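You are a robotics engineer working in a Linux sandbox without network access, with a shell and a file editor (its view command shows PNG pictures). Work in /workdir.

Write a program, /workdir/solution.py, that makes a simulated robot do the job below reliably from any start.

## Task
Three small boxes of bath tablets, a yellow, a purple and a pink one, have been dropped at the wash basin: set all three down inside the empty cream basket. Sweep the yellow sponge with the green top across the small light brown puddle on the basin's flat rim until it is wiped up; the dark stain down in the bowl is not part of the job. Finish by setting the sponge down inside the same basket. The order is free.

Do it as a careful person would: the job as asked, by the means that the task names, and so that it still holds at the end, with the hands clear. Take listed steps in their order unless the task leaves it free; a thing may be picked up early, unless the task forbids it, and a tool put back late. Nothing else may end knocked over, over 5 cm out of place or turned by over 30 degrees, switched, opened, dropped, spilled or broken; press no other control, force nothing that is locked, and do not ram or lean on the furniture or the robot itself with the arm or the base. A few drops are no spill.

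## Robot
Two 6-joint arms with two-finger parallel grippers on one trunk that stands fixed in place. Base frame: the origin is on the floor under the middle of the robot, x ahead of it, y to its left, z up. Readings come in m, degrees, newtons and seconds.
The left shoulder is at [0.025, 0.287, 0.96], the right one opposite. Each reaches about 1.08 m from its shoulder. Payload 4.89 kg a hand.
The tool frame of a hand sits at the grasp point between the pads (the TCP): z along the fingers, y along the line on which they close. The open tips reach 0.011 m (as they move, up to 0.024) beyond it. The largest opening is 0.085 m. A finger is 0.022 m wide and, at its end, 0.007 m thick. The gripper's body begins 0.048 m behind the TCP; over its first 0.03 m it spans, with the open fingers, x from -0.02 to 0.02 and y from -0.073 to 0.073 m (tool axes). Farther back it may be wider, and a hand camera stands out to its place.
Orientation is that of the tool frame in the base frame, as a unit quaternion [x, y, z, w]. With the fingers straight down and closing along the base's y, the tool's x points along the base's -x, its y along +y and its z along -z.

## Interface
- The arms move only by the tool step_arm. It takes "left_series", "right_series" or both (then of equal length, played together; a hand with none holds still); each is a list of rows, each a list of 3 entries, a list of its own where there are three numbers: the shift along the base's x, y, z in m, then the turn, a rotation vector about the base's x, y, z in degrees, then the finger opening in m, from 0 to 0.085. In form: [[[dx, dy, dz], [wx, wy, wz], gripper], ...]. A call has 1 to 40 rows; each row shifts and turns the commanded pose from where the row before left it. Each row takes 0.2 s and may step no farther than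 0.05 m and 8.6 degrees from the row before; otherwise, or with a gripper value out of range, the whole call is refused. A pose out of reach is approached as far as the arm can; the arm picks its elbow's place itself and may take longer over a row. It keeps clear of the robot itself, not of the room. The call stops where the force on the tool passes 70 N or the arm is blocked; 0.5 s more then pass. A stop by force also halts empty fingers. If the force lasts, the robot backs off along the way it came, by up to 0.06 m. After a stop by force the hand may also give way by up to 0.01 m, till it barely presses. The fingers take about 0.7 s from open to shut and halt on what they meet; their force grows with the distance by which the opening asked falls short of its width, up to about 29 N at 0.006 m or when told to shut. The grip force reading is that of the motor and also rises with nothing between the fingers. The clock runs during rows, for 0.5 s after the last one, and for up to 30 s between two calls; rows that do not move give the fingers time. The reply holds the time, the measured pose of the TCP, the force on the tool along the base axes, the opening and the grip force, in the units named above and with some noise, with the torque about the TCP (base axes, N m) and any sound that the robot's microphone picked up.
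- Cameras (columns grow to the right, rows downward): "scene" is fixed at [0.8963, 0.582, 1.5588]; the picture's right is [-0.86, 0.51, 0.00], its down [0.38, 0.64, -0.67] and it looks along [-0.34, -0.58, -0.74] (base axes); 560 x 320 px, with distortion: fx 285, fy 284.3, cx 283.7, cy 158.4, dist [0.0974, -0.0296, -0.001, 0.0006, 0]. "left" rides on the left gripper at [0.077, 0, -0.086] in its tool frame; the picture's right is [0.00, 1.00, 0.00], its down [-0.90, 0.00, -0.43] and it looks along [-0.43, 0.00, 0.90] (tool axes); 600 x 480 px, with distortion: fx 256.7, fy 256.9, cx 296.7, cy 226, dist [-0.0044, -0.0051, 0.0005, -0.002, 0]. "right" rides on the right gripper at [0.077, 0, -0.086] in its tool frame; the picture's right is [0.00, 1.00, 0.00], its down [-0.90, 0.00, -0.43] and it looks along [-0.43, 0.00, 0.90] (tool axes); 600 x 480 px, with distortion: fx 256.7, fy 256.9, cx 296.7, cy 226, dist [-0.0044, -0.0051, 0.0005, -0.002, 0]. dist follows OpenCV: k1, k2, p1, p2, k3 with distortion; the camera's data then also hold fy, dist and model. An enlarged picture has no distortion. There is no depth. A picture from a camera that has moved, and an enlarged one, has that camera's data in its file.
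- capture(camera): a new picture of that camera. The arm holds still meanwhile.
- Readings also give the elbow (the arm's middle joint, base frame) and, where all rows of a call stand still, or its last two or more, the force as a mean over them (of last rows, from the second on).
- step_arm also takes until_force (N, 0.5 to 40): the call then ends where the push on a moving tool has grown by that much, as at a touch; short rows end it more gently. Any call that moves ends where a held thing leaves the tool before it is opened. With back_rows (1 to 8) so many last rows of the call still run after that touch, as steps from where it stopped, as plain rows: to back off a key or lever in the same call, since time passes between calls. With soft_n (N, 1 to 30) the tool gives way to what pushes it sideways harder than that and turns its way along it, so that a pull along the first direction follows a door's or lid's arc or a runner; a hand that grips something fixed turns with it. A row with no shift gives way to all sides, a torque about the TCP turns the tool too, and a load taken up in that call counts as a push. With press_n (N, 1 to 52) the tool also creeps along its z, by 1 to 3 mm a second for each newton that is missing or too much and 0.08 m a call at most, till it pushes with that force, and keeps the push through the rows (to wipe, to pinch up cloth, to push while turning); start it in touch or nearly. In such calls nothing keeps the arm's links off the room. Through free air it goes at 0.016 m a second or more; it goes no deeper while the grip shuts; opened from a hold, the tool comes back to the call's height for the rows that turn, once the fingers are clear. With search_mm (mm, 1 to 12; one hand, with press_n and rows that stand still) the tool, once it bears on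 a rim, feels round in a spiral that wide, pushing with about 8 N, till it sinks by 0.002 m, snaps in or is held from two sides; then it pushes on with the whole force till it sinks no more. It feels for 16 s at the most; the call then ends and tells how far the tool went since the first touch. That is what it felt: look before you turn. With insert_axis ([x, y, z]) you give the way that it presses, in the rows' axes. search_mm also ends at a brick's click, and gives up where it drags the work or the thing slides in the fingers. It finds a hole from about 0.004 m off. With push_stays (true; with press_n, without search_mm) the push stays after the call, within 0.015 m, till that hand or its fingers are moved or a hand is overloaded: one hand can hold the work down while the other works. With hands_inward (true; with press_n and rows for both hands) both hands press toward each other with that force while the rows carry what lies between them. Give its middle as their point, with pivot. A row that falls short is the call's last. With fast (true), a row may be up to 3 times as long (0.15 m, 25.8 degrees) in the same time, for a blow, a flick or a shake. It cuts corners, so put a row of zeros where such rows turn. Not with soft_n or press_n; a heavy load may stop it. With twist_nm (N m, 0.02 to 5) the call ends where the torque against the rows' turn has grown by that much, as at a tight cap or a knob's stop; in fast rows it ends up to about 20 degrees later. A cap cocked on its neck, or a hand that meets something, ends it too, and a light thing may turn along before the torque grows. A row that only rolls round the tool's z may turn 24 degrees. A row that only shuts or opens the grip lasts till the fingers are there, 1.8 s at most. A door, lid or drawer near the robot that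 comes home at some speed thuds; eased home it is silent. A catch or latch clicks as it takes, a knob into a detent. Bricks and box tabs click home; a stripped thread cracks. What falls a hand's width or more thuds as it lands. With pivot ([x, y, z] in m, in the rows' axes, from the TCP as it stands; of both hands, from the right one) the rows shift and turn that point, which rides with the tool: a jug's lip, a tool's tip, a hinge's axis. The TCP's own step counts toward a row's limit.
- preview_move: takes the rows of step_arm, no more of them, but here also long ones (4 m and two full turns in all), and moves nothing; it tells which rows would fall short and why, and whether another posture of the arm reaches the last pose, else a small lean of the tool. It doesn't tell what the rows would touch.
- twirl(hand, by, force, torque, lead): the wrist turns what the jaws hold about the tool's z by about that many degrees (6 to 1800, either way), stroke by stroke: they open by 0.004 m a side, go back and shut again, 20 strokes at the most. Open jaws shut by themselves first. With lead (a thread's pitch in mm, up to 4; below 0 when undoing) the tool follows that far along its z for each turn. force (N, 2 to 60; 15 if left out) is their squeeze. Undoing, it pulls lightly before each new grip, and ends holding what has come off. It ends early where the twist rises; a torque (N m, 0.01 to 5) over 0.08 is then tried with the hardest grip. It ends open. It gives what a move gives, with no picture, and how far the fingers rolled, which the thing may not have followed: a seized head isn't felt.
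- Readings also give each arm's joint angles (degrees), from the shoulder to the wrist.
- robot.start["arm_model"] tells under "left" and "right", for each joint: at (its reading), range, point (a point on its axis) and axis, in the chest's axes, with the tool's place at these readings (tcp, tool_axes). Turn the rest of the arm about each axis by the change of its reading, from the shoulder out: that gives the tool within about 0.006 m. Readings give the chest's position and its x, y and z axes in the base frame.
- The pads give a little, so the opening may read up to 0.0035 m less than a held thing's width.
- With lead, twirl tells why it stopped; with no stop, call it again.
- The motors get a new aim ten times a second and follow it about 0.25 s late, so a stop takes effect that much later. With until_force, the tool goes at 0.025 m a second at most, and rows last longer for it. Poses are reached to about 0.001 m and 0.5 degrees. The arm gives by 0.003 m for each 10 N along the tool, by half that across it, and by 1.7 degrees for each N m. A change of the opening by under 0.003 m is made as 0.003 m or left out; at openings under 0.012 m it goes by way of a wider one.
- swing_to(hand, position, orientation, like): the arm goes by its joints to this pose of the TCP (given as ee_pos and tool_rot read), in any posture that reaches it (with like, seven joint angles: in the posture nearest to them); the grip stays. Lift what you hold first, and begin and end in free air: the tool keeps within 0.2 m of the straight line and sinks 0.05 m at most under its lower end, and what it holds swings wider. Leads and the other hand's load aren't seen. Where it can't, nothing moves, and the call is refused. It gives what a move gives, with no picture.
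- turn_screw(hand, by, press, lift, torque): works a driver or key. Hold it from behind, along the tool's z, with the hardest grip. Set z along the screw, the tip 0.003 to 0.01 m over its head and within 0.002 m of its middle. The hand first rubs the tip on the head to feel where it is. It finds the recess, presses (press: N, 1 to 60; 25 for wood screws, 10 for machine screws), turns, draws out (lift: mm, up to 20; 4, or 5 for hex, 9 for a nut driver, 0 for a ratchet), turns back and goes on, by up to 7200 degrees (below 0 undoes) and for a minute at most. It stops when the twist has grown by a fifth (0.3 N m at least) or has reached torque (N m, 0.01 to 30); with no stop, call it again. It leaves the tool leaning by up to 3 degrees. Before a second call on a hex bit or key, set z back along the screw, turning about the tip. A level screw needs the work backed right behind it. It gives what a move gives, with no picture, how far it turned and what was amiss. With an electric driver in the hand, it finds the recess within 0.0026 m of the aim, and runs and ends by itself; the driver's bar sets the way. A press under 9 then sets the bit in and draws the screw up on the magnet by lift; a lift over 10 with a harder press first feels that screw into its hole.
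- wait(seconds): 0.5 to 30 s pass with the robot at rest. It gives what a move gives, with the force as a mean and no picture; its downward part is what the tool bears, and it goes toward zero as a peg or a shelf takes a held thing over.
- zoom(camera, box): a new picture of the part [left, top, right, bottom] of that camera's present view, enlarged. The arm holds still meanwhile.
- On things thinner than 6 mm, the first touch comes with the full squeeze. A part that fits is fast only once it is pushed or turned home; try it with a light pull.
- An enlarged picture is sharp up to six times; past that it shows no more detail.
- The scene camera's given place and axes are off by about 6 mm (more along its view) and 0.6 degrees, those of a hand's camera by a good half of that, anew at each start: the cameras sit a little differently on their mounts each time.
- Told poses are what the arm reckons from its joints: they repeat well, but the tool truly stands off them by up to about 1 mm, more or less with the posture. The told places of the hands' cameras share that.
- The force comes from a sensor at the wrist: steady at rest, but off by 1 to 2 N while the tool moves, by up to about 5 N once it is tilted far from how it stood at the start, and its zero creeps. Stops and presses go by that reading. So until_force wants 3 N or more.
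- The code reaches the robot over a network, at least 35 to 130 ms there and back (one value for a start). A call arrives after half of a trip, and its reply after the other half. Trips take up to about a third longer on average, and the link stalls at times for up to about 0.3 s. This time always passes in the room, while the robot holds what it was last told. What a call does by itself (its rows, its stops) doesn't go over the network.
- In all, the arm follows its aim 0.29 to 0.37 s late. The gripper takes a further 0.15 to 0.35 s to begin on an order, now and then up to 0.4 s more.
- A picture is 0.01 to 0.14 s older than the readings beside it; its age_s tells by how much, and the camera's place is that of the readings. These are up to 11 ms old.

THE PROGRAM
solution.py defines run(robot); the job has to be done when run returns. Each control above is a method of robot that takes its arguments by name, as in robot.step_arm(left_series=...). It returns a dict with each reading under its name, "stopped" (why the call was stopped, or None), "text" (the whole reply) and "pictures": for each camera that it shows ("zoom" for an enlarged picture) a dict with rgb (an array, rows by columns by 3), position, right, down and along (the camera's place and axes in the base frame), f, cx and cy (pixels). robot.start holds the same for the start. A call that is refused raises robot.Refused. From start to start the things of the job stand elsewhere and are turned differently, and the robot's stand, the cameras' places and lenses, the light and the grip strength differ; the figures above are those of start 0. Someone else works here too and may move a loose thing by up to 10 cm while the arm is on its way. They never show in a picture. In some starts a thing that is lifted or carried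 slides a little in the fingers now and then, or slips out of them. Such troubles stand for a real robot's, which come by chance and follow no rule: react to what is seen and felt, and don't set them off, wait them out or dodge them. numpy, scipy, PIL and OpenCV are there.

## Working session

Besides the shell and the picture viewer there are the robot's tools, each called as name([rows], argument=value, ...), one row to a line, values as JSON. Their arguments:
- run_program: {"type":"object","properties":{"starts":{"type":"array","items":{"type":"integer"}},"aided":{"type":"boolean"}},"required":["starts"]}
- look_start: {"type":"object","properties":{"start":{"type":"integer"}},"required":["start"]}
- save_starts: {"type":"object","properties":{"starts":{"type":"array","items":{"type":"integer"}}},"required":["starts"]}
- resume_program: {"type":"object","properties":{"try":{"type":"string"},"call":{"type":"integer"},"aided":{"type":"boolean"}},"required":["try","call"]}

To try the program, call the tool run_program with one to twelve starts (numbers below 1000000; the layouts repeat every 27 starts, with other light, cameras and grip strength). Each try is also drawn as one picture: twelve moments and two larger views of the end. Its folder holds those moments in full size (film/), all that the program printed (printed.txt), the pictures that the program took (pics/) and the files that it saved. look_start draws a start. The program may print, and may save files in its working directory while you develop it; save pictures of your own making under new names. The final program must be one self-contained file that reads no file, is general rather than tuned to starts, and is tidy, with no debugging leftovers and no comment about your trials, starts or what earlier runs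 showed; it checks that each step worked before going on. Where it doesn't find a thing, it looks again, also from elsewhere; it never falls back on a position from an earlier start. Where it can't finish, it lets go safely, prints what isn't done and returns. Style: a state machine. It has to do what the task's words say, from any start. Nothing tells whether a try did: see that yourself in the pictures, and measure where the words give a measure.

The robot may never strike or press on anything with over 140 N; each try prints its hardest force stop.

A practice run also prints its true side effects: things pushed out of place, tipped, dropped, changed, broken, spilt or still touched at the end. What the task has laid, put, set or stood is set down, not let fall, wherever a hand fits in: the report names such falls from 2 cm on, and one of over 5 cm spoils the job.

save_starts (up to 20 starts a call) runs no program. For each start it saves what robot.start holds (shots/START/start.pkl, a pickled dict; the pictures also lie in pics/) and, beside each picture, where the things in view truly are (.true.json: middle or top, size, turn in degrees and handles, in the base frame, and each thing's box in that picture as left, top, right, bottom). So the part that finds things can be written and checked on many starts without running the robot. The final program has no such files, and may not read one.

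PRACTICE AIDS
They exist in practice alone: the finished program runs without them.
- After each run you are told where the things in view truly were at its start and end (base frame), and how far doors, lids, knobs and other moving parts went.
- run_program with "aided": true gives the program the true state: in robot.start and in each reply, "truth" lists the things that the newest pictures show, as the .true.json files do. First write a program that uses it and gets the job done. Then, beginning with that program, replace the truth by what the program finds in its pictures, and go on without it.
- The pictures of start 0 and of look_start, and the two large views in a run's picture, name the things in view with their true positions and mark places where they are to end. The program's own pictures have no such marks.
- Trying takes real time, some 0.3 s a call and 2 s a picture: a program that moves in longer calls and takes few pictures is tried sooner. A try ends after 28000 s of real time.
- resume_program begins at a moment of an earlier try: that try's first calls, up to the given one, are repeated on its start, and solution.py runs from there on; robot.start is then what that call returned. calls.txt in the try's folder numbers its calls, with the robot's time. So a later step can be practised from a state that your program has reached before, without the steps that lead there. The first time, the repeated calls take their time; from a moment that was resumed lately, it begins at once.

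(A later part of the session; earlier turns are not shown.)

View /workdir/dev/m1.png

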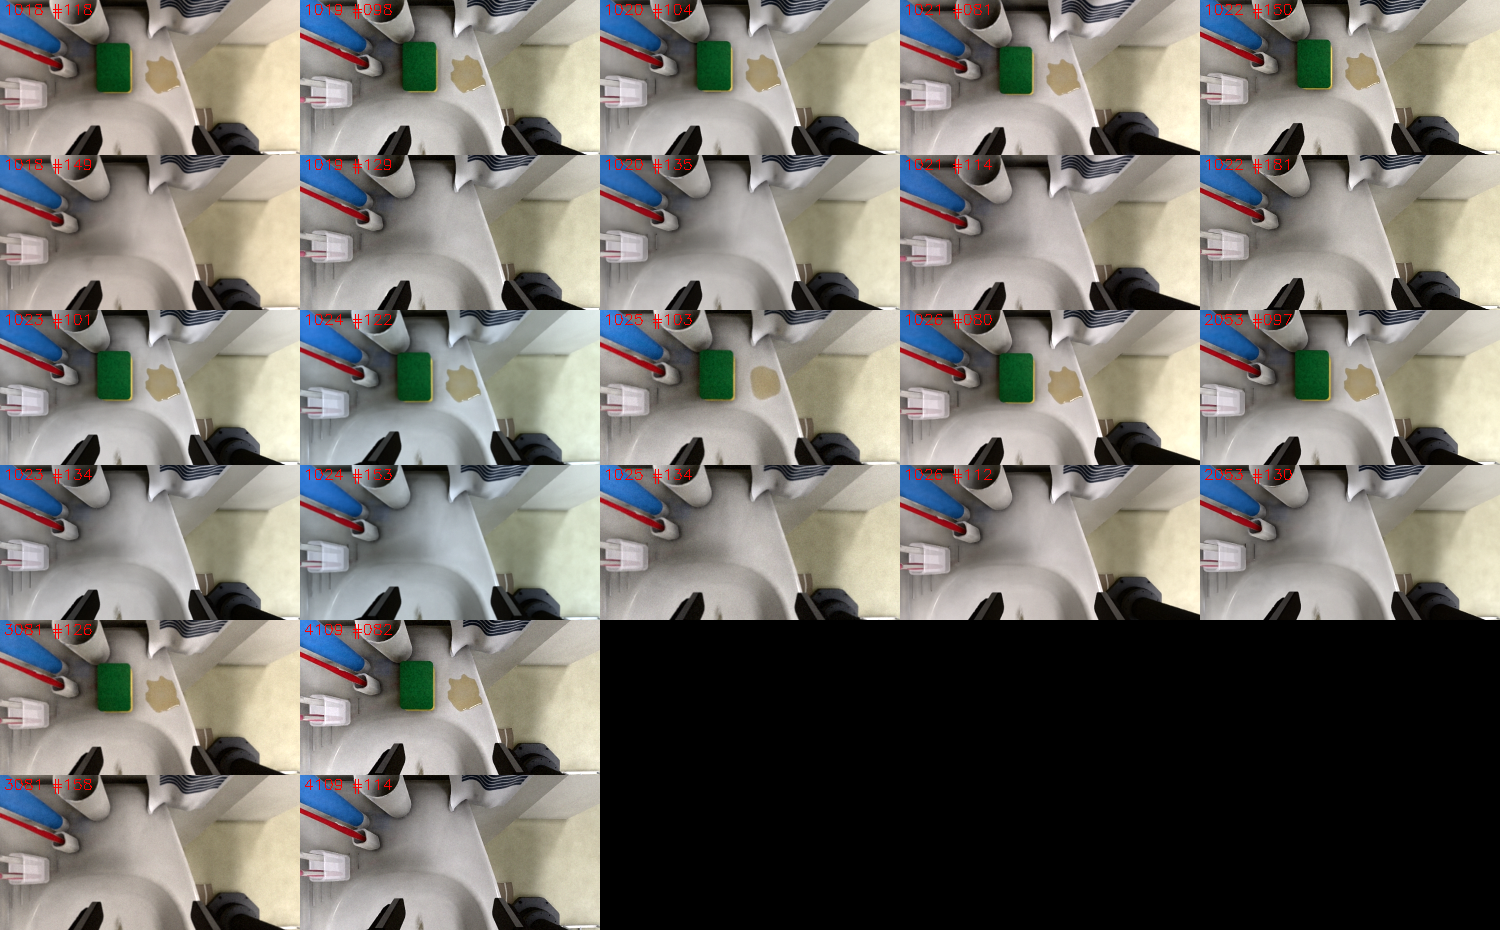

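```bash
cd /workdir && sed -n 1,520p solution.py
```

```text
"""Tidy the wash basin: three boxes into the basket, wipe up the puddle, sponge into the basket.

Everything loose is found in the hand cameras' pictures.  Only the left arm reaches the basket
and only the right arm reaches the puddle, so a thing that has to change hands is set down on
the clean part of the bowl's floor and taken up again.  Lengths are in metres.
"""
import contextlib
import enum
import itertools

import cv2
import numpy as np
from scipy.ndimage import map_coordinates
from scipy.spatial.transform import Rotation

HANDS = ("left", "right")
BOXES = ("yellow box", "purple box", "pink box")
SPONGE = "sponge"
THINGS = BOXES + (SPONGE,)
SIZE = {**dict.fromkeys(BOXES, np.array([0.022, 0.06, 0.06])), SPONGE: np.array([0.094, 0.064, 0.032])}
MAX_OPENING = 0.085


# ------------------------------------------------------------------ geometry

CORNERS = np.array(list(itertools.product((-0.5, 0.5), repeat=3)))
EDGES = np.array([(a, a | bit) for a in range(8) for bit in (1, 2, 4) if not a & bit])


def make_pose(position, axes=np.eye(3)):
    """4 x 4 poses from positions and rotation matrices, one or many of either."""
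    position, axes = np.asarray(position, float), np.asarray(axes, float)
    pose = np.zeros(np.broadcast_shapes(position.shape[:-1], axes.shape[:-2]) + (4, 4))
    pose[..., :3, :3], pose[..., :3, 3], pose[..., 3, 3] = axes, position, 1.0
    return pose


def turn(axis, degrees):
    """Rotation matrices about the x, y or z axis."""
    vectors = np.asarray(degrees, float)[..., None] * np.eye(3)["xyz".index(axis)]
    matrices = Rotation.from_rotvec(vectors.reshape(-1, 3), degrees=True).as_matrix()
    return matrices.reshape(vectors.shape + (3,))


def turned(axis, degrees):
    return make_pose(np.zeros(3), turn(axis, degrees))


def raised(pose, height):
    return make_pose(np.asarray(height, float)[..., None] * [0, 0, 1]) @ pose


def transform(pose, points):
    return points @ np.swapaxes(pose[..., :3, :3], -1, -2) + pose[..., None, :3, 3]


def grid(*ranges):
    return np.array(list(itertools.product(*ranges)), float)


def stack_xyz(x, y, z):
    return np.stack(np.broadcast_arrays(x, y, z), -1)


def angle_between(a, b):
    return np.degrees(Rotation.from_matrix(a[:3, :3].T @ b[:3, :3]).magnitude())


class Block:
    """A cuboid with its pose and size."""

    def __init__(self, pose, size):
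        self.pose, self.size = pose, np.asarray(size, float)
        self.centre = pose[:3, 3]

    def corners(self):
        return transform(self.pose, CORNERS * self.size)

    def local(self, points):
        return (points - self.centre) @ self.pose[:3, :3]

    def gap(self, points):
        """Signed distance of points from the block."""
        x, y, z = np.moveaxis(np.abs(self.local(points)) - self.size / 2, -1, 0)
        outside = np.sqrt(np.maximum(x, 0) ** 2 + np.maximum(y, 0) ** 2 + np.maximum(z, 0) ** 2)
        return outside + np.minimum(np.maximum(np.maximum(x, y), z), 0)

    def faces(self):
        """The outward normal and the corners of each face."""
        return [(sign * self.pose[:3, axis], self.corners()[sign * CORNERS[:, axis] > 0])
                for axis in range(3) for sign in (1, -1)]

    def differs_by(self, other):
        """How far a corner of this block lies from the nearest corner of the other, at most."""
        return np.linalg.norm(self.corners()[:, None] - other.corners(), axis=-1).min(1).max()

    def relabelled(self):
        """The same block in each of its four frames whose z points up."""
        up = np.argmax(np.abs(self.pose[2, :3]))
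        z = self.pose[:3, up] * np.sign(self.pose[2, up])
        frames = []
        for across, sign in itertools.product({0, 1, 2} - {up}, (1, -1)):
            y = self.pose[:3, across] * sign
            axes = np.column_stack([np.cross(y, z), y, z])
            frames.append(Block(make_pose(self.centre, axes), self.size[[3 - up - across, across, up]]))
        return frames


def block_between(frame, x0, x1, y0, y1, z0, z1):
    middle = make_pose([(x0 + x1) / 2, (y0 + y1) / 2, (z0 + z1) / 2])
    return Block(frame @ middle, [x1 - x0, y1 - y0, z1 - z0])


def surface_points(corners, spacing=0.01):
    """Points on the faces of a body with eight corners, ordered like CORNERS."""
    counts = [int(np.ceil(np.linalg.norm(corners[bit] - corners[0]) / spacing)) + 1 for bit in (4, 2, 1)]
    shares = grid(*(np.linspace(0, 1, max(count, 2)) for count in counts))
    shares = shares[((shares == 0) | (shares == 1)).any(1)]
    return np.where(CORNERS > 0, shares[:, None], 1 - shares[:, None]).prod(2) @ corners


def fingertip(opening):
    """How far the fingertips reach beyond the TCP."""
    return np.interp(opening, [0.03, 0.045, 0.06, 0.068, 0.085], [0.024, 0.022, 0.019, 0.0175, 0.011])


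def gripper_parts(opening):
    """Eight-cornered pieces of the fingers, the body and (last) the camera, in the tool frame."""
    pad, tip = opening / 2, fingertip(opening)
    # Each part is lofted through rectangles: x from, x to, y from, y to, z.
    finger = [(-0.011, 0.011, pad, pad + 0.0075, tip),
              (-0.011, 0.011, pad, pad + 0.0125, tip - 0.016),
              (-0.012, 0.012, pad, pad + 0.014, tip - 0.038),
              (-0.016, 0.016, pad, pad + 0.032, tip - 0.045),
              (-0.019, 0.019, 0.012 + pad / 4, 0.07, -0.073),
              (-0.019, 0.019, 0.012, 0.066, -0.095)]
    mirrored = [(x0, x1, -y1, -y0, z) for x0, x1, y0, y1, z in finger]
    body = [(-0.02, 0.02, -0.02, 0.02, -0.048), (-0.032, 0.032, -0.036, 0.036, -0.082)]
    back = [(-0.053, 0.036, -0.034, 0.034, -0.084), (-0.053, 0.036, -0.034, 0.034, -0.12)]
    camera = [(0.065, 0.098, -0.017, 0.017, -0.083), (0.03, 0.098, -0.017, 0.017, -0.115)]
    return [np.array([(r[i], r[2 + j], r[4]) for i in (0, 1) for j in (0, 1) for r in pair])
            for loft in (finger, mirrored, body, back, camera) for pair in zip(loft, loft[1:])]


def gripper_points(opening):
    return np.vstack([surface_points(part, 0.013) for part in gripper_parts(opening)])


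# ------------------------------------------------------------------ the furniture

class Basin:
    """The shape of the wash basin and its surroundings, about the middle of the bowl."""

    RIM, FLOOR = 0.79, 0.643
    HALF_AXES, SQUARENESS = np.array([0.19, 0.29]), 2.4
    PROFILE = np.array([(0.0, 0.0), (0.69, 0.0), (0.755, 0.01), (0.825, 0.029), (0.88, 0.05),
                        (0.935, 0.088), (0.985, 0.134), (1.0, 0.147)])  # radius share, height
    FRONT = np.array([(0.0, -0.248), (0.1, -0.241), (0.2, -0.219), (0.3, -0.188), (0.5, -0.125)])  # |y|, x
    BACK, SIDE = 0.225, 0.49
    PLUG, OVERFLOW = np.array([0.093, -0.003, 0.657]), np.array([0.182, 0.081, 0.77])
    FITTINGS = [  # x from, x to, y from, y to, z from, z to
        (-0.365, 0.5, -0.9, -0.492, 0.0, 2.0),       # side wall
        (-0.24, -0.065, -0.5, -0.425, 0.76, 1.36),   # towel
        (-0.017, 0.06, -0.5, -0.4, 0.7, 0.875),      # cup
        (0.06, 0.3, -0.5, -0.337, 0.7, 0.975),       # toothbrush and toothpaste
        (0.12, 0.3, -0.5, -0.267, 0.7, 0.975),       # toothbrush stand
        (0.185, 0.3, -0.292, -0.222, 0.7, 0.97),     # tap
        (0.135, 0.3, -0.105, -0.035, 0.85, 0.96),    # spout
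        (0.2, 0.3, -0.105, -0.035, 0.7, 0.96),       # its foot
        (0.225, 0.5, -0.5, 0.9, 0.0, 1.08),          # back wall
        (0.21, 0.5, -0.5, 0.9, 1.08, 2.0),           # mirror cabinet
        (0.15, 0.5, 0.2, 0.6, 1.1, 2.0),             # its door, which may stand ajar
        (0.155, 0.235, 0.228, 0.328, 0.7, 0.86),     # soap
        (-0.385, 0.3, 0.523, 1.1, 0.0, 1.015),       # washing machine
        (-0.285, -0.065, 0.528, 1.1, 0.9, 1.08),     # tray on the washing machine
        (0.069, 0.117, -0.027, 0.021, 0.6, 0.659)]   # plug

    def __init__(self, middle):
        self.origin = np.array([middle[0], middle[1], 0.0])
        self.fittings = [block_between(make_pose(self.origin), *extent) for extent in self.FITTINGS]

    def radius(self, points):
        """Distance from the bowl's middle as a share of its outline, and metres per such share."""
        scaled = np.abs(points[..., :2] - self.origin[:2]) / self.HALF_AXES + 1e-6
        share = (scaled ** self.SQUARENESS).sum(-1) ** (1 / self.SQUARENESS)
        slope = (scaled / share[..., None]) ** (self.SQUARENESS - 1) / self.HALF_AXES
        return share, 1 / np.hypot(slope[..., 0], slope[..., 1])

    def height(self, points):
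        return self.FLOOR + np.interp(self.radius(points)[0], *self.PROFILE.T)

    def before_front(self, points):
        """How far points lie before the counter's front edge (below zero behind it)."""
        return np.interp(np.abs(points[..., 1] - self.origin[1]), *self.FRONT.T) - points[..., 0] + self.origin[0]

    def beyond_edge(self, points):
        """How far points lie outside the counter, seen from above (below zero inside)."""
        x, y = points[..., 0] - self.origin[0], np.abs(points[..., 1] - self.origin[1])
        return np.maximum(np.maximum(self.before_front(points), x - self.BACK), y - self.SIDE)

    def gap(self, points):
        """A lower bound of the distance of points from the counter and the bowl."""
        share, scale = self.radius(points)
        in_bowl = np.full(share.shape, np.inf)
        for (r0, h0), (r1, h1) in zip(self.PROFILE, self.PROFILE[1:]):
            slope = (h1 - h0) / (r1 - r0)
            above = points[..., 2] - self.FLOOR - h0 - slope * (share - r0)
            in_bowl = np.minimum(in_bowl, above / np.hypot(1, slope / scale))
        return np.maximum(np.maximum(in_bowl, points[..., 2] - self.RIM), self.beyond_edge(points))

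    @classmethod
    def landmarks(cls):
        """Groups of point pairs, the first of which looks lighter than the second."""
        y = np.linspace(-0.42, 0.42, 29)
        edge = stack_xyz(np.interp(np.abs(y), *cls.FRONT.T), y, cls.RIM - 0.003)
        angle = np.radians(np.linspace(105, 255, 26))
        circle = np.column_stack([np.cos(angle), np.sin(angle)])
        outline = cls.HALF_AXES * np.sign(circle) * np.abs(circle) ** (2 / cls.SQUARENESS)
        spokes = stack_xyz(*circle[::2].T, 0.0)
        lip = stack_xyz(*outline.T, cls.RIM - 0.003)
        outward = stack_xyz(*circle.T, 0.0)
        slot = cls.OVERFLOW + np.outer([-0.025, -0.025, -0.025, 0, 0, 0.025, 0.025, 0.025], [0, 1, 0])
        up, side = np.array([0.008, 0, 0.014]), np.array([0, 0.013, 0])
        return [(edge + [0.007, 0, 0], edge - [0.007, 0, 0]),
                (lip + 0.008 * outward, lip - 0.008 * outward),
                (cls.PLUG + 0.014 * spokes, cls.PLUG + 0.026 * spokes),
                (slot + [up, -up, -side, up, -up, up, -up, side], slot)]


class Basket:
    """The basket, in a frame on the middle of its floor with x pointing away from the handle."""

    FLOOR, HEIGHT, WALL = 0.793, 0.067, 0.005
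    HALF_LENGTH, HALF_WIDTH = 0.13, 0.064
    HANDLE = (-0.143, -0.131, -0.05, 0.05, 0.071, 0.083)

    def __init__(self, x, y, yaw):
        self.place = np.array([x, y, yaw])
        self.pose = make_pose([x, y, self.FLOOR], turn("z", yaw))
        a, b, w, h = self.HALF_LENGTH, self.HALF_WIDTH, self.WALL, self.HEIGHT
        sides = [(a, a + w, -b, b), (-a - w, -a, -b, b), (-a - w, a + w, b, b + w), (-a - w, a + w, -b - w, -b)]
        self.walls = [block_between(self.pose, *side, 0, h) for side in sides]
        self.walls.append(block_between(self.pose, *self.HANDLE))
        self.inside = block_between(self.pose, -a, a, -b, b, 0, h)

    def covers(self, points, margin=0.0):
        """Whether points lie within the walls, seen from above."""
        return (np.abs(self.inside.local(points)[..., :2]) < self.inside.size[:2] / 2 + margin).all(-1)

    def holds(self, block):
        low_enough = block.centre[2] < self.FLOOR + self.HEIGHT
        return low_enough and self.covers(block.corners(), 0.008).all()


# ------------------------------------------------------------------ seeing

def grown(mask, pixels):
    return cv2.dilate(mask.astype(np.uint8), np.ones((2 * pixels + 1,) * 2, np.uint8)) > 0


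def crisp(mask, strength):
    """The patches of a mask round which the strength drops sharply; mirror images in the glaze are blurred."""
    _, labels = cv2.connectedComponents(mask.astype(np.uint8))
    drop = cv2.morphologyEx(strength, cv2.MORPH_GRADIENT, np.ones((7, 7), np.uint8)) - 0.25 * strength
    return (np.bincount(labels.ravel(), (drop * (mask & grown(~mask, 1))).ravel()) > 0)[labels]


class View:
    """A picture with its camera's data; `hidden` marks the pixels that the own gripper covers."""

    def __init__(self, picture):
        self.rgb = cv2.GaussianBlur(np.asarray(picture["rgb"], np.float32), (0, 0), 0.8)
        self.position = np.array(picture["position"], float)
        self.axes = np.array([picture["right"], picture["down"], picture["along"]], float)
        self.focal = np.array([picture["f"], picture.get("fy", picture["f"])])
        self.middle = np.array([picture["cx"], picture["cy"]])
        self.lens = np.array(picture.get("dist", np.zeros(5)), float)
        self.hidden, self.pads, self.glare = np.zeros((3,) + self.rgb.shape[:2], bool)
        self.colour = self.tinge = {}
        self.tcp = None

    def measure_mount(self, tool):
        """How clearly the wide open pads show, and the camera's place on the tool that their edges tell."""
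        tip, pad = fingertip(MAX_OPENING), MAX_OPENING / 2
        edge = np.vstack([np.linspace((-0.01, pad, tip - 0.034), (-0.01, pad, tip - 0.001), 12),
                          np.linspace((-0.009, pad, tip), (0.009, pad, tip), 12)])
        dark, light = (np.vstack([side, side * [1, -1, 1]]) for side in (edge + [0, 7e-4, 0], edge - [0, 7e-4, 0]))
        shade = np.log(self.rgb.mean(2) + 25)

        def contrast(shifts):
            low, high = (self.project(transform(tool, side - shifts[:, None])).T[::-1] for side in (dark, light))
            return (map_coordinates(shade, high, order=1) - map_coordinates(shade, low, order=1)).mean(0)

        shift, value = climb(contrast, grid(*[np.linspace(-0.012, 0.012, 17)] * 3), [0.001] * 3, 8)
        return value, (self.position - tool[:3, 3]) @ tool[:3, :3] + shift

    def mount_on(self, tool, place, opening):
        """Set the camera to its measured place on the tool, if there is one, and mark the gripper."""
        self.tcp = tool[:3, 3]
        if place is not None:
            self.position = self.tcp + tool[:3, :3] @ place
        for part in gripper_parts(opening)[:-2]:
            mask = self.outline(transform(tool, surface_points(part)), 6)
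            self.hidden |= mask
            self.pads |= mask & (part[:, 2].max() > -0.01)

    def project(self, points):
        """Pixels of points; those behind or far beside the camera land far outside the picture."""
        x, y, z = np.moveaxis((points - self.position) @ self.axes.T, -1, 0)
        z = np.maximum(z, np.maximum(np.hypot(x, y) / 5, 1e-3))
        x, y = x / z, y / z
        r2 = np.minimum(x * x + y * y, 2.5)
        k1, k2, p1, p2, k3 = self.lens
        bend = 1 + r2 * (k1 + r2 * (k2 + r2 * k3))
        u = x * bend + 2 * p1 * x * y + p2 * (r2 + 2 * x * x)
        v = y * bend + p1 * (r2 + 2 * y * y) + 2 * p2 * x * y
        return np.stack([u, v], -1) * self.focal + self.middle

    def on_level(self, pixels, height):
        """Where the rays through pixels meet a level plane."""
        matrix = np.array([[self.focal[0], 0, self.middle[0]], [0, self.focal[1], self.middle[1]], [0, 0, 1]])
        flat = cv2.undistortPoints(np.asarray(pixels, float).reshape(-1, 1, 2), matrix, self.lens)[:, 0]
        rays = np.column_stack([flat, np.ones(len(flat))]) @ self.axes
        return self.position + rays * ((height - self.position[2]) / np.minimum(rays[:, 2], -1e-3))[:, None]

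    def outline(self, points, margin=0):
        """Mask of the convex hull of points, grown by a margin in pixels."""
        hull = cv2.convexHull(self.project(points).round().astype(np.int32))
        mask = cv2.fillConvexPoly(np.zeros(self.rgb.shape[:2], np.uint8), hull, 1)
        if margin:
            cv2.polylines(mask, [hull], True, 1, 2 * margin)
        return mask > 0

    def sample(self, image, points):
        """Values of an image at points, and whether each point is in sight."""
        u, v = np.moveaxis(self.project(points).round().astype(int), -1, 0)
        rows, columns = self.hidden.shape
        row, column = np.clip(v, 0, rows - 1), np.clip(u, 0, columns - 1)
        return image[row, column], (row == v) & (column == u) & ~self.hidden[row, column]

    def measure_cast(self, basin):
        """How many spots of the grey basin the view shows, and the tint that the camera gives them."""
        spots = grid(np.arange(-0.24, 0.22, 0.01), np.arange(-0.48, 0.49, 0.01), [0]) + basin.origin
        spots = spots[basin.beyond_edge(spots) < 0]
        spots[:, 2] = basin.height(spots)
        rgb, seen = self.sample(self.rgb + 1, spots)
        rgb = np.vstack([rgb[seen], np.ones(3)])
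        return len(rgb), np.median(rgb / rgb.mean(1, keepdims=True), 0)

    def sort_colours(self, cast):
        """Take the camera's tint out of the picture and sort its pixels into the job's colours."""
        balanced = self.rgb / (cast * np.median(self.rgb[~self.hidden].mean(1)))
        hue, vivid, light = cv2.split(cv2.cvtColor(balanced.astype(np.float32), cv2.COLOR_RGB2HSV))
        self.hidden &= grown(light < 0.3, 2) | ((vivid < 0.2) & (self.pads | (light < 0.7)))

        def tone(first, last, saturation, value):
            return ((hue - first) % 360 < last - first) & (vivid > saturation) & (light > value) & ~self.hidden

        yellow = tone(46, 64, np.interp(light, [0.3, 0.5, 0.8, 1.2, 1.6], [0.85, 0.68, 0.55, 0.42, 0.33]), 0.3)
        yellow &= vivid * light > np.interp(hue, [50, 53], [0.75, 0.2])  # dirt is dimmer and browner
        purple = tone(245, 290, np.interp(light, [0.5, 0.8, 1.3], [0.42, 0.3, 0.19]), 0.25)
        pink = tone(318, 352, np.interp(light, [0.4, 0.8, 1.2], [0.45, 0.28, 0.17]), 0.4) & (vivid < 0.85)
        pink |= tone(352, 362, 0.25, 0.7) & (vivid < 0.6)  # the cream basket makes it warmer
        yellow, purple, pink = (crisp(mask, vivid * light) for mask in (yellow, purple, pink))
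        green = tone(95, 170, 0.45, 0.1)
        shade = np.log(light + 0.1)
        rough = cv2.GaussianBlur(np.abs(shade - cv2.GaussianBlur(shade, (0, 0), 3)), (0, 0), 4) > 0.045
        self.colour = {"yellow box": yellow, "purple box": purple, "pink box": pink,
                       SPONGE: green | yellow | tone(64, 95, 0.5, 0.2), "green": green,
                       "handle": tone(12, 36, 0.5, 0.3), "cream": tone(30, 70, 0.05, np.where(rough, 0.4, 0.95)),
                       "puddle": tone(28, 52, 0.17, 0.45) & ~yellow, "stain": (light < 0.55) & ~self.hidden}
        self.glare = self.rgb.max(2) > 243
        # A near shade may be the thing, tinted by what it mirrors, or its own mirror image in the glaze.
        self.tinge = {"yellow box": tone(46, 64, 0.25, 0.15) | tone(25, 70, 0.35, 0.4),
                      "purple box": tone(235, 300, 0.09, 0.15) | tone(235, 320, 0.15, 0.4),
                      "pink box": tone(312, 368, 0.11, 0.25) | tone(295, 380, 0.25, 0.55),
                      SPONGE: tone(44, 170, 0.4, 0.05), "cream": light > 1.5}

    def hide(self, block):
        """Take a held block out of the picture."""
        self.hidden |= self.outline(block.corners(), 6)
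        self.colour = {name: mask & ~self.hidden for name, mask in self.colour.items()}

    def blobs(self, mask, least):
        """Pixel lists of the mask's patches, the largest first."""
        mask = cv2.morphologyEx(mask.astype(np.uint8), cv2.MORPH_OPEN, np.ones((3, 3), np.uint8))
        _, labels, stats, _ = cv2.connectedComponentsWithStats(mask)
        areas = stats[1:, cv2.CC_STAT_AREA]
        return [np.argwhere(labels == i + 1)[:, ::-1] for i in np.argsort(-areas)[:6] if areas[i] >= least]


class Silhouette:
    """Compares the outlines of posed blocks with a patch of colour round some points of a view."""

    def __init__(self, view, patch, unknown, around, cells=80):
        self.view = view
        pixels = view.project(around)
        self.low = np.clip(pixels.min(0), 0, patch.shape[::-1]).astype(int)
        high = np.clip(pixels.max(0), 0, patch.shape[::-1]).astype(int)
        if (high - self.low < 8).any():
            self.low, high, patch, unknown = np.zeros(2, int), (8, 8), np.zeros_like(patch), np.ones_like(patch)
        window = np.s_[self.low[1]:high[1], self.low[0]:high[0]]
        self.cell = (high - self.low) / cells
        gap = int(self.cell.max() * cells / 60) * 2 + 3
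        inside = cv2.morphologyEx(patch[window].astype(np.uint8), cv2.MORPH_CLOSE, np.ones((gap, gap), np.uint8)) > 0
        layers = np.dstack([inside, ~inside & ~unknown[window]]).astype(np.float32)
        layers = cv2.resize(layers, (cells, cells), interpolation=cv2.INTER_AREA) * self.cell.prod()
        self.sums = np.pad(layers.cumsum(1), ((0, 0), (1, 1), (0, 0)), "edge")
        self.sums[:, 0] = 0
        self.area = layers[..., 0].sum()

    def overlap(self, corners):
        """For each set of corners: the pixels within its outline that are, and are not, the patch's."""
        cells = len(self.sums)
        at = ((self.view.project(corners) + 0.5 - self.low) / self.cell).astype(np.float32)
        a, b, rows = at[:, EDGES[:, 0], None], at[:, EDGES[:, 1], None], np.arange(cells)
        along = (rows.astype(np.float32) + 0.5 - a[..., 1]) / (b[..., 1] - a[..., 1] + 1e-4)
        crossing, crosses = a[..., 0] + along * (b[..., 0] - a[..., 0]), (along >= 0) & (along <= 1)
        left = np.where(crosses, crossing, cells).min(1)
        right = np.maximum(np.where(crosses, crossing, 0).max(1), left)
        whole, part = np.divmod(np.clip([left, right], 0, cells), 1)
        whole, part = whole.astype(int), part[..., None]
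        sums = self.sums[rows, whole] * (1 - part) + self.sums[rows, whole + 1] * part
        return (sums[1] - sums[0]).sum(1).T

    def likeness(self, corners):
        """Intersection over union of each outline and the patch."""
        hits, misses = self.overlap(corners)
        return hits / (self.area + misses + 20)

    def shows(self, block):
        """The share of a block's outline on which the picture has something to say."""
        whole = cv2.contourArea(cv2.convexHull(self.view.project(block.corners()).astype(np.float32)))
        return self.overlap(block.corners()[None]).sum() / (whole + 1)

    def adjust(self, block, spread, rounds, cost=lambda corners: 0.0):
        """Shift and turn a block in its own frame to fit the patch, no farther than needed."""
        def poses(rows):
            return block.pose @ make_pose(rows[:, :3], Rotation.from_rotvec(rows[:, 3:], degrees=True).as_matrix())

        def score(rows):
            corners = transform(poses(rows), CORNERS * block.size)
            moved = np.linalg.norm(rows / np.maximum(spread, 1e-6), axis=1)
            return self.likeness(corners) - 0.015 * moved - cost(corners)

        starts = np.vstack([np.zeros(6), np.random.default_rng(1).normal(size=(300, 6)) * 1.5 * np.array(spread)])
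        row, value = climb(score, starts, spread, rounds)
        return Block(poses(row[None])[0], block.size), value


def climb(score, starts, spread, rounds=12, count=120):
    """Maximise a score of parameter rows by sampling ever more closely round the best rows."""
    random = np.random.default_rng(0)
    rows, values = starts, score(starts)
    for scale in np.geomspace(1, 0.06, rounds):
        best = np.argsort(-values)[:12]
        rows, values = rows[best], values[best]
        a, b, c = rows[random.integers(len(rows), size=(3, count))]
        trials = a + 0.5 * random.random((count, 1)) * (b - c) + scale * random.normal(size=a.shape) * spread
        rows, values = np.vstack([rows, trials]), np.concatenate([values, score(trials)])
    return rows[np.argmax(values)], values.max()


def find_basin(views, near=None):
    """Slide the basin's landmarks over the pictures till their contrasts fit.  None if they don't."""
    brightness = [np.log(view.rgb.mean(2) + 10) for view in views]

    def contrasts(middles):
        origins = stack_xyz(*middles.T, 0.0)[:, None]
        groups = []
        for light, dark in Basin.landmarks():
            total, count = 0.0, len(light) / 2
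            for view, image in zip(views, brightness):
                (high, seen), (low, seen_too) = view.sample(image, origins + light), view.sample(image, origins + dark)
                total = total + (np.tanh((high - low) / 0.3) * (seen & seen_too)).sum(1)
                count = count + (seen & seen_too).sum(1)
            groups.append(total / count)
        return np.array(groups)

    places = grid(np.arange(0.6, 0.95, 0.006), np.arange(-0.3, 0.25, 0.006))
    if near:
        places = places[np.linalg.norm(places - near.origin[:2], axis=1) < 0.04]
    middle, value = climb(lambda middles: contrasts(middles).sum(0), places, [0.004, 0.004], 6)
    return Basin(middle) if value > 1.2 else None


class World:
    """What is known of the room, and the ways to learn it from views."""

    def __init__(self, basin):
        self.basin, self.basket, self.things = basin, None, {}
        self.stain = np.empty((0, 3))

    def obstacles(self, but):
        loose = [block for name, block in self.things.items() if name != but]
        return self.basin.fittings + (self.basket.walls if self.basket else []) + loose

    def in_basket(self, name):
        return name in self.things and self.basket is not None and self.basket.holds(self.things[name])

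    def support(self, points):
        height = self.basin.height(points)
        height = np.where(height < Basin.FLOOR + 0.008, Basin.FLOOR, height)  # the floor's rounded edge tilts nothing
        return np.where(self.basket.covers(points), Basket.FLOOR, height) if self.basket else height

    def resting(self, places, size):
        """Poses of a block that stands at these rows of x, y and yaw on whatever is there."""
        poses = make_pose(stack_xyz(places[:, 0], places[:, 1], 0.0), turn("z", places[:, 2]))
        feet = self.support(transform(poses, CORNERS[::2] * size))
        slope = feet @ CORNERS[::2, :2] / size[:2]
        tilt = Rotation.from_rotvec(np.arctan(stack_xyz(slope[:, 1], -slope[:, 0], 0.0))).as_matrix()
        poses[:, :3, :3] = poses[:, :3, :3] @ tilt
        poses[:, 2, 3] = feet.mean(1) + size[2] / 2 / tilt[:, 2, 2]
        return poses

    def others_yellow(self, name, view):
        """Sponge and yellow box share a colour: the pixels of it that are not the named thing's."""
        other = self.things.get({SPONGE: "yellow box", "yellow box": SPONGE}.get(name))
        theirs = view.outline(other.corners(), 4) if other else np.zeros_like(view.hidden)
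        if name == "yellow box":
```

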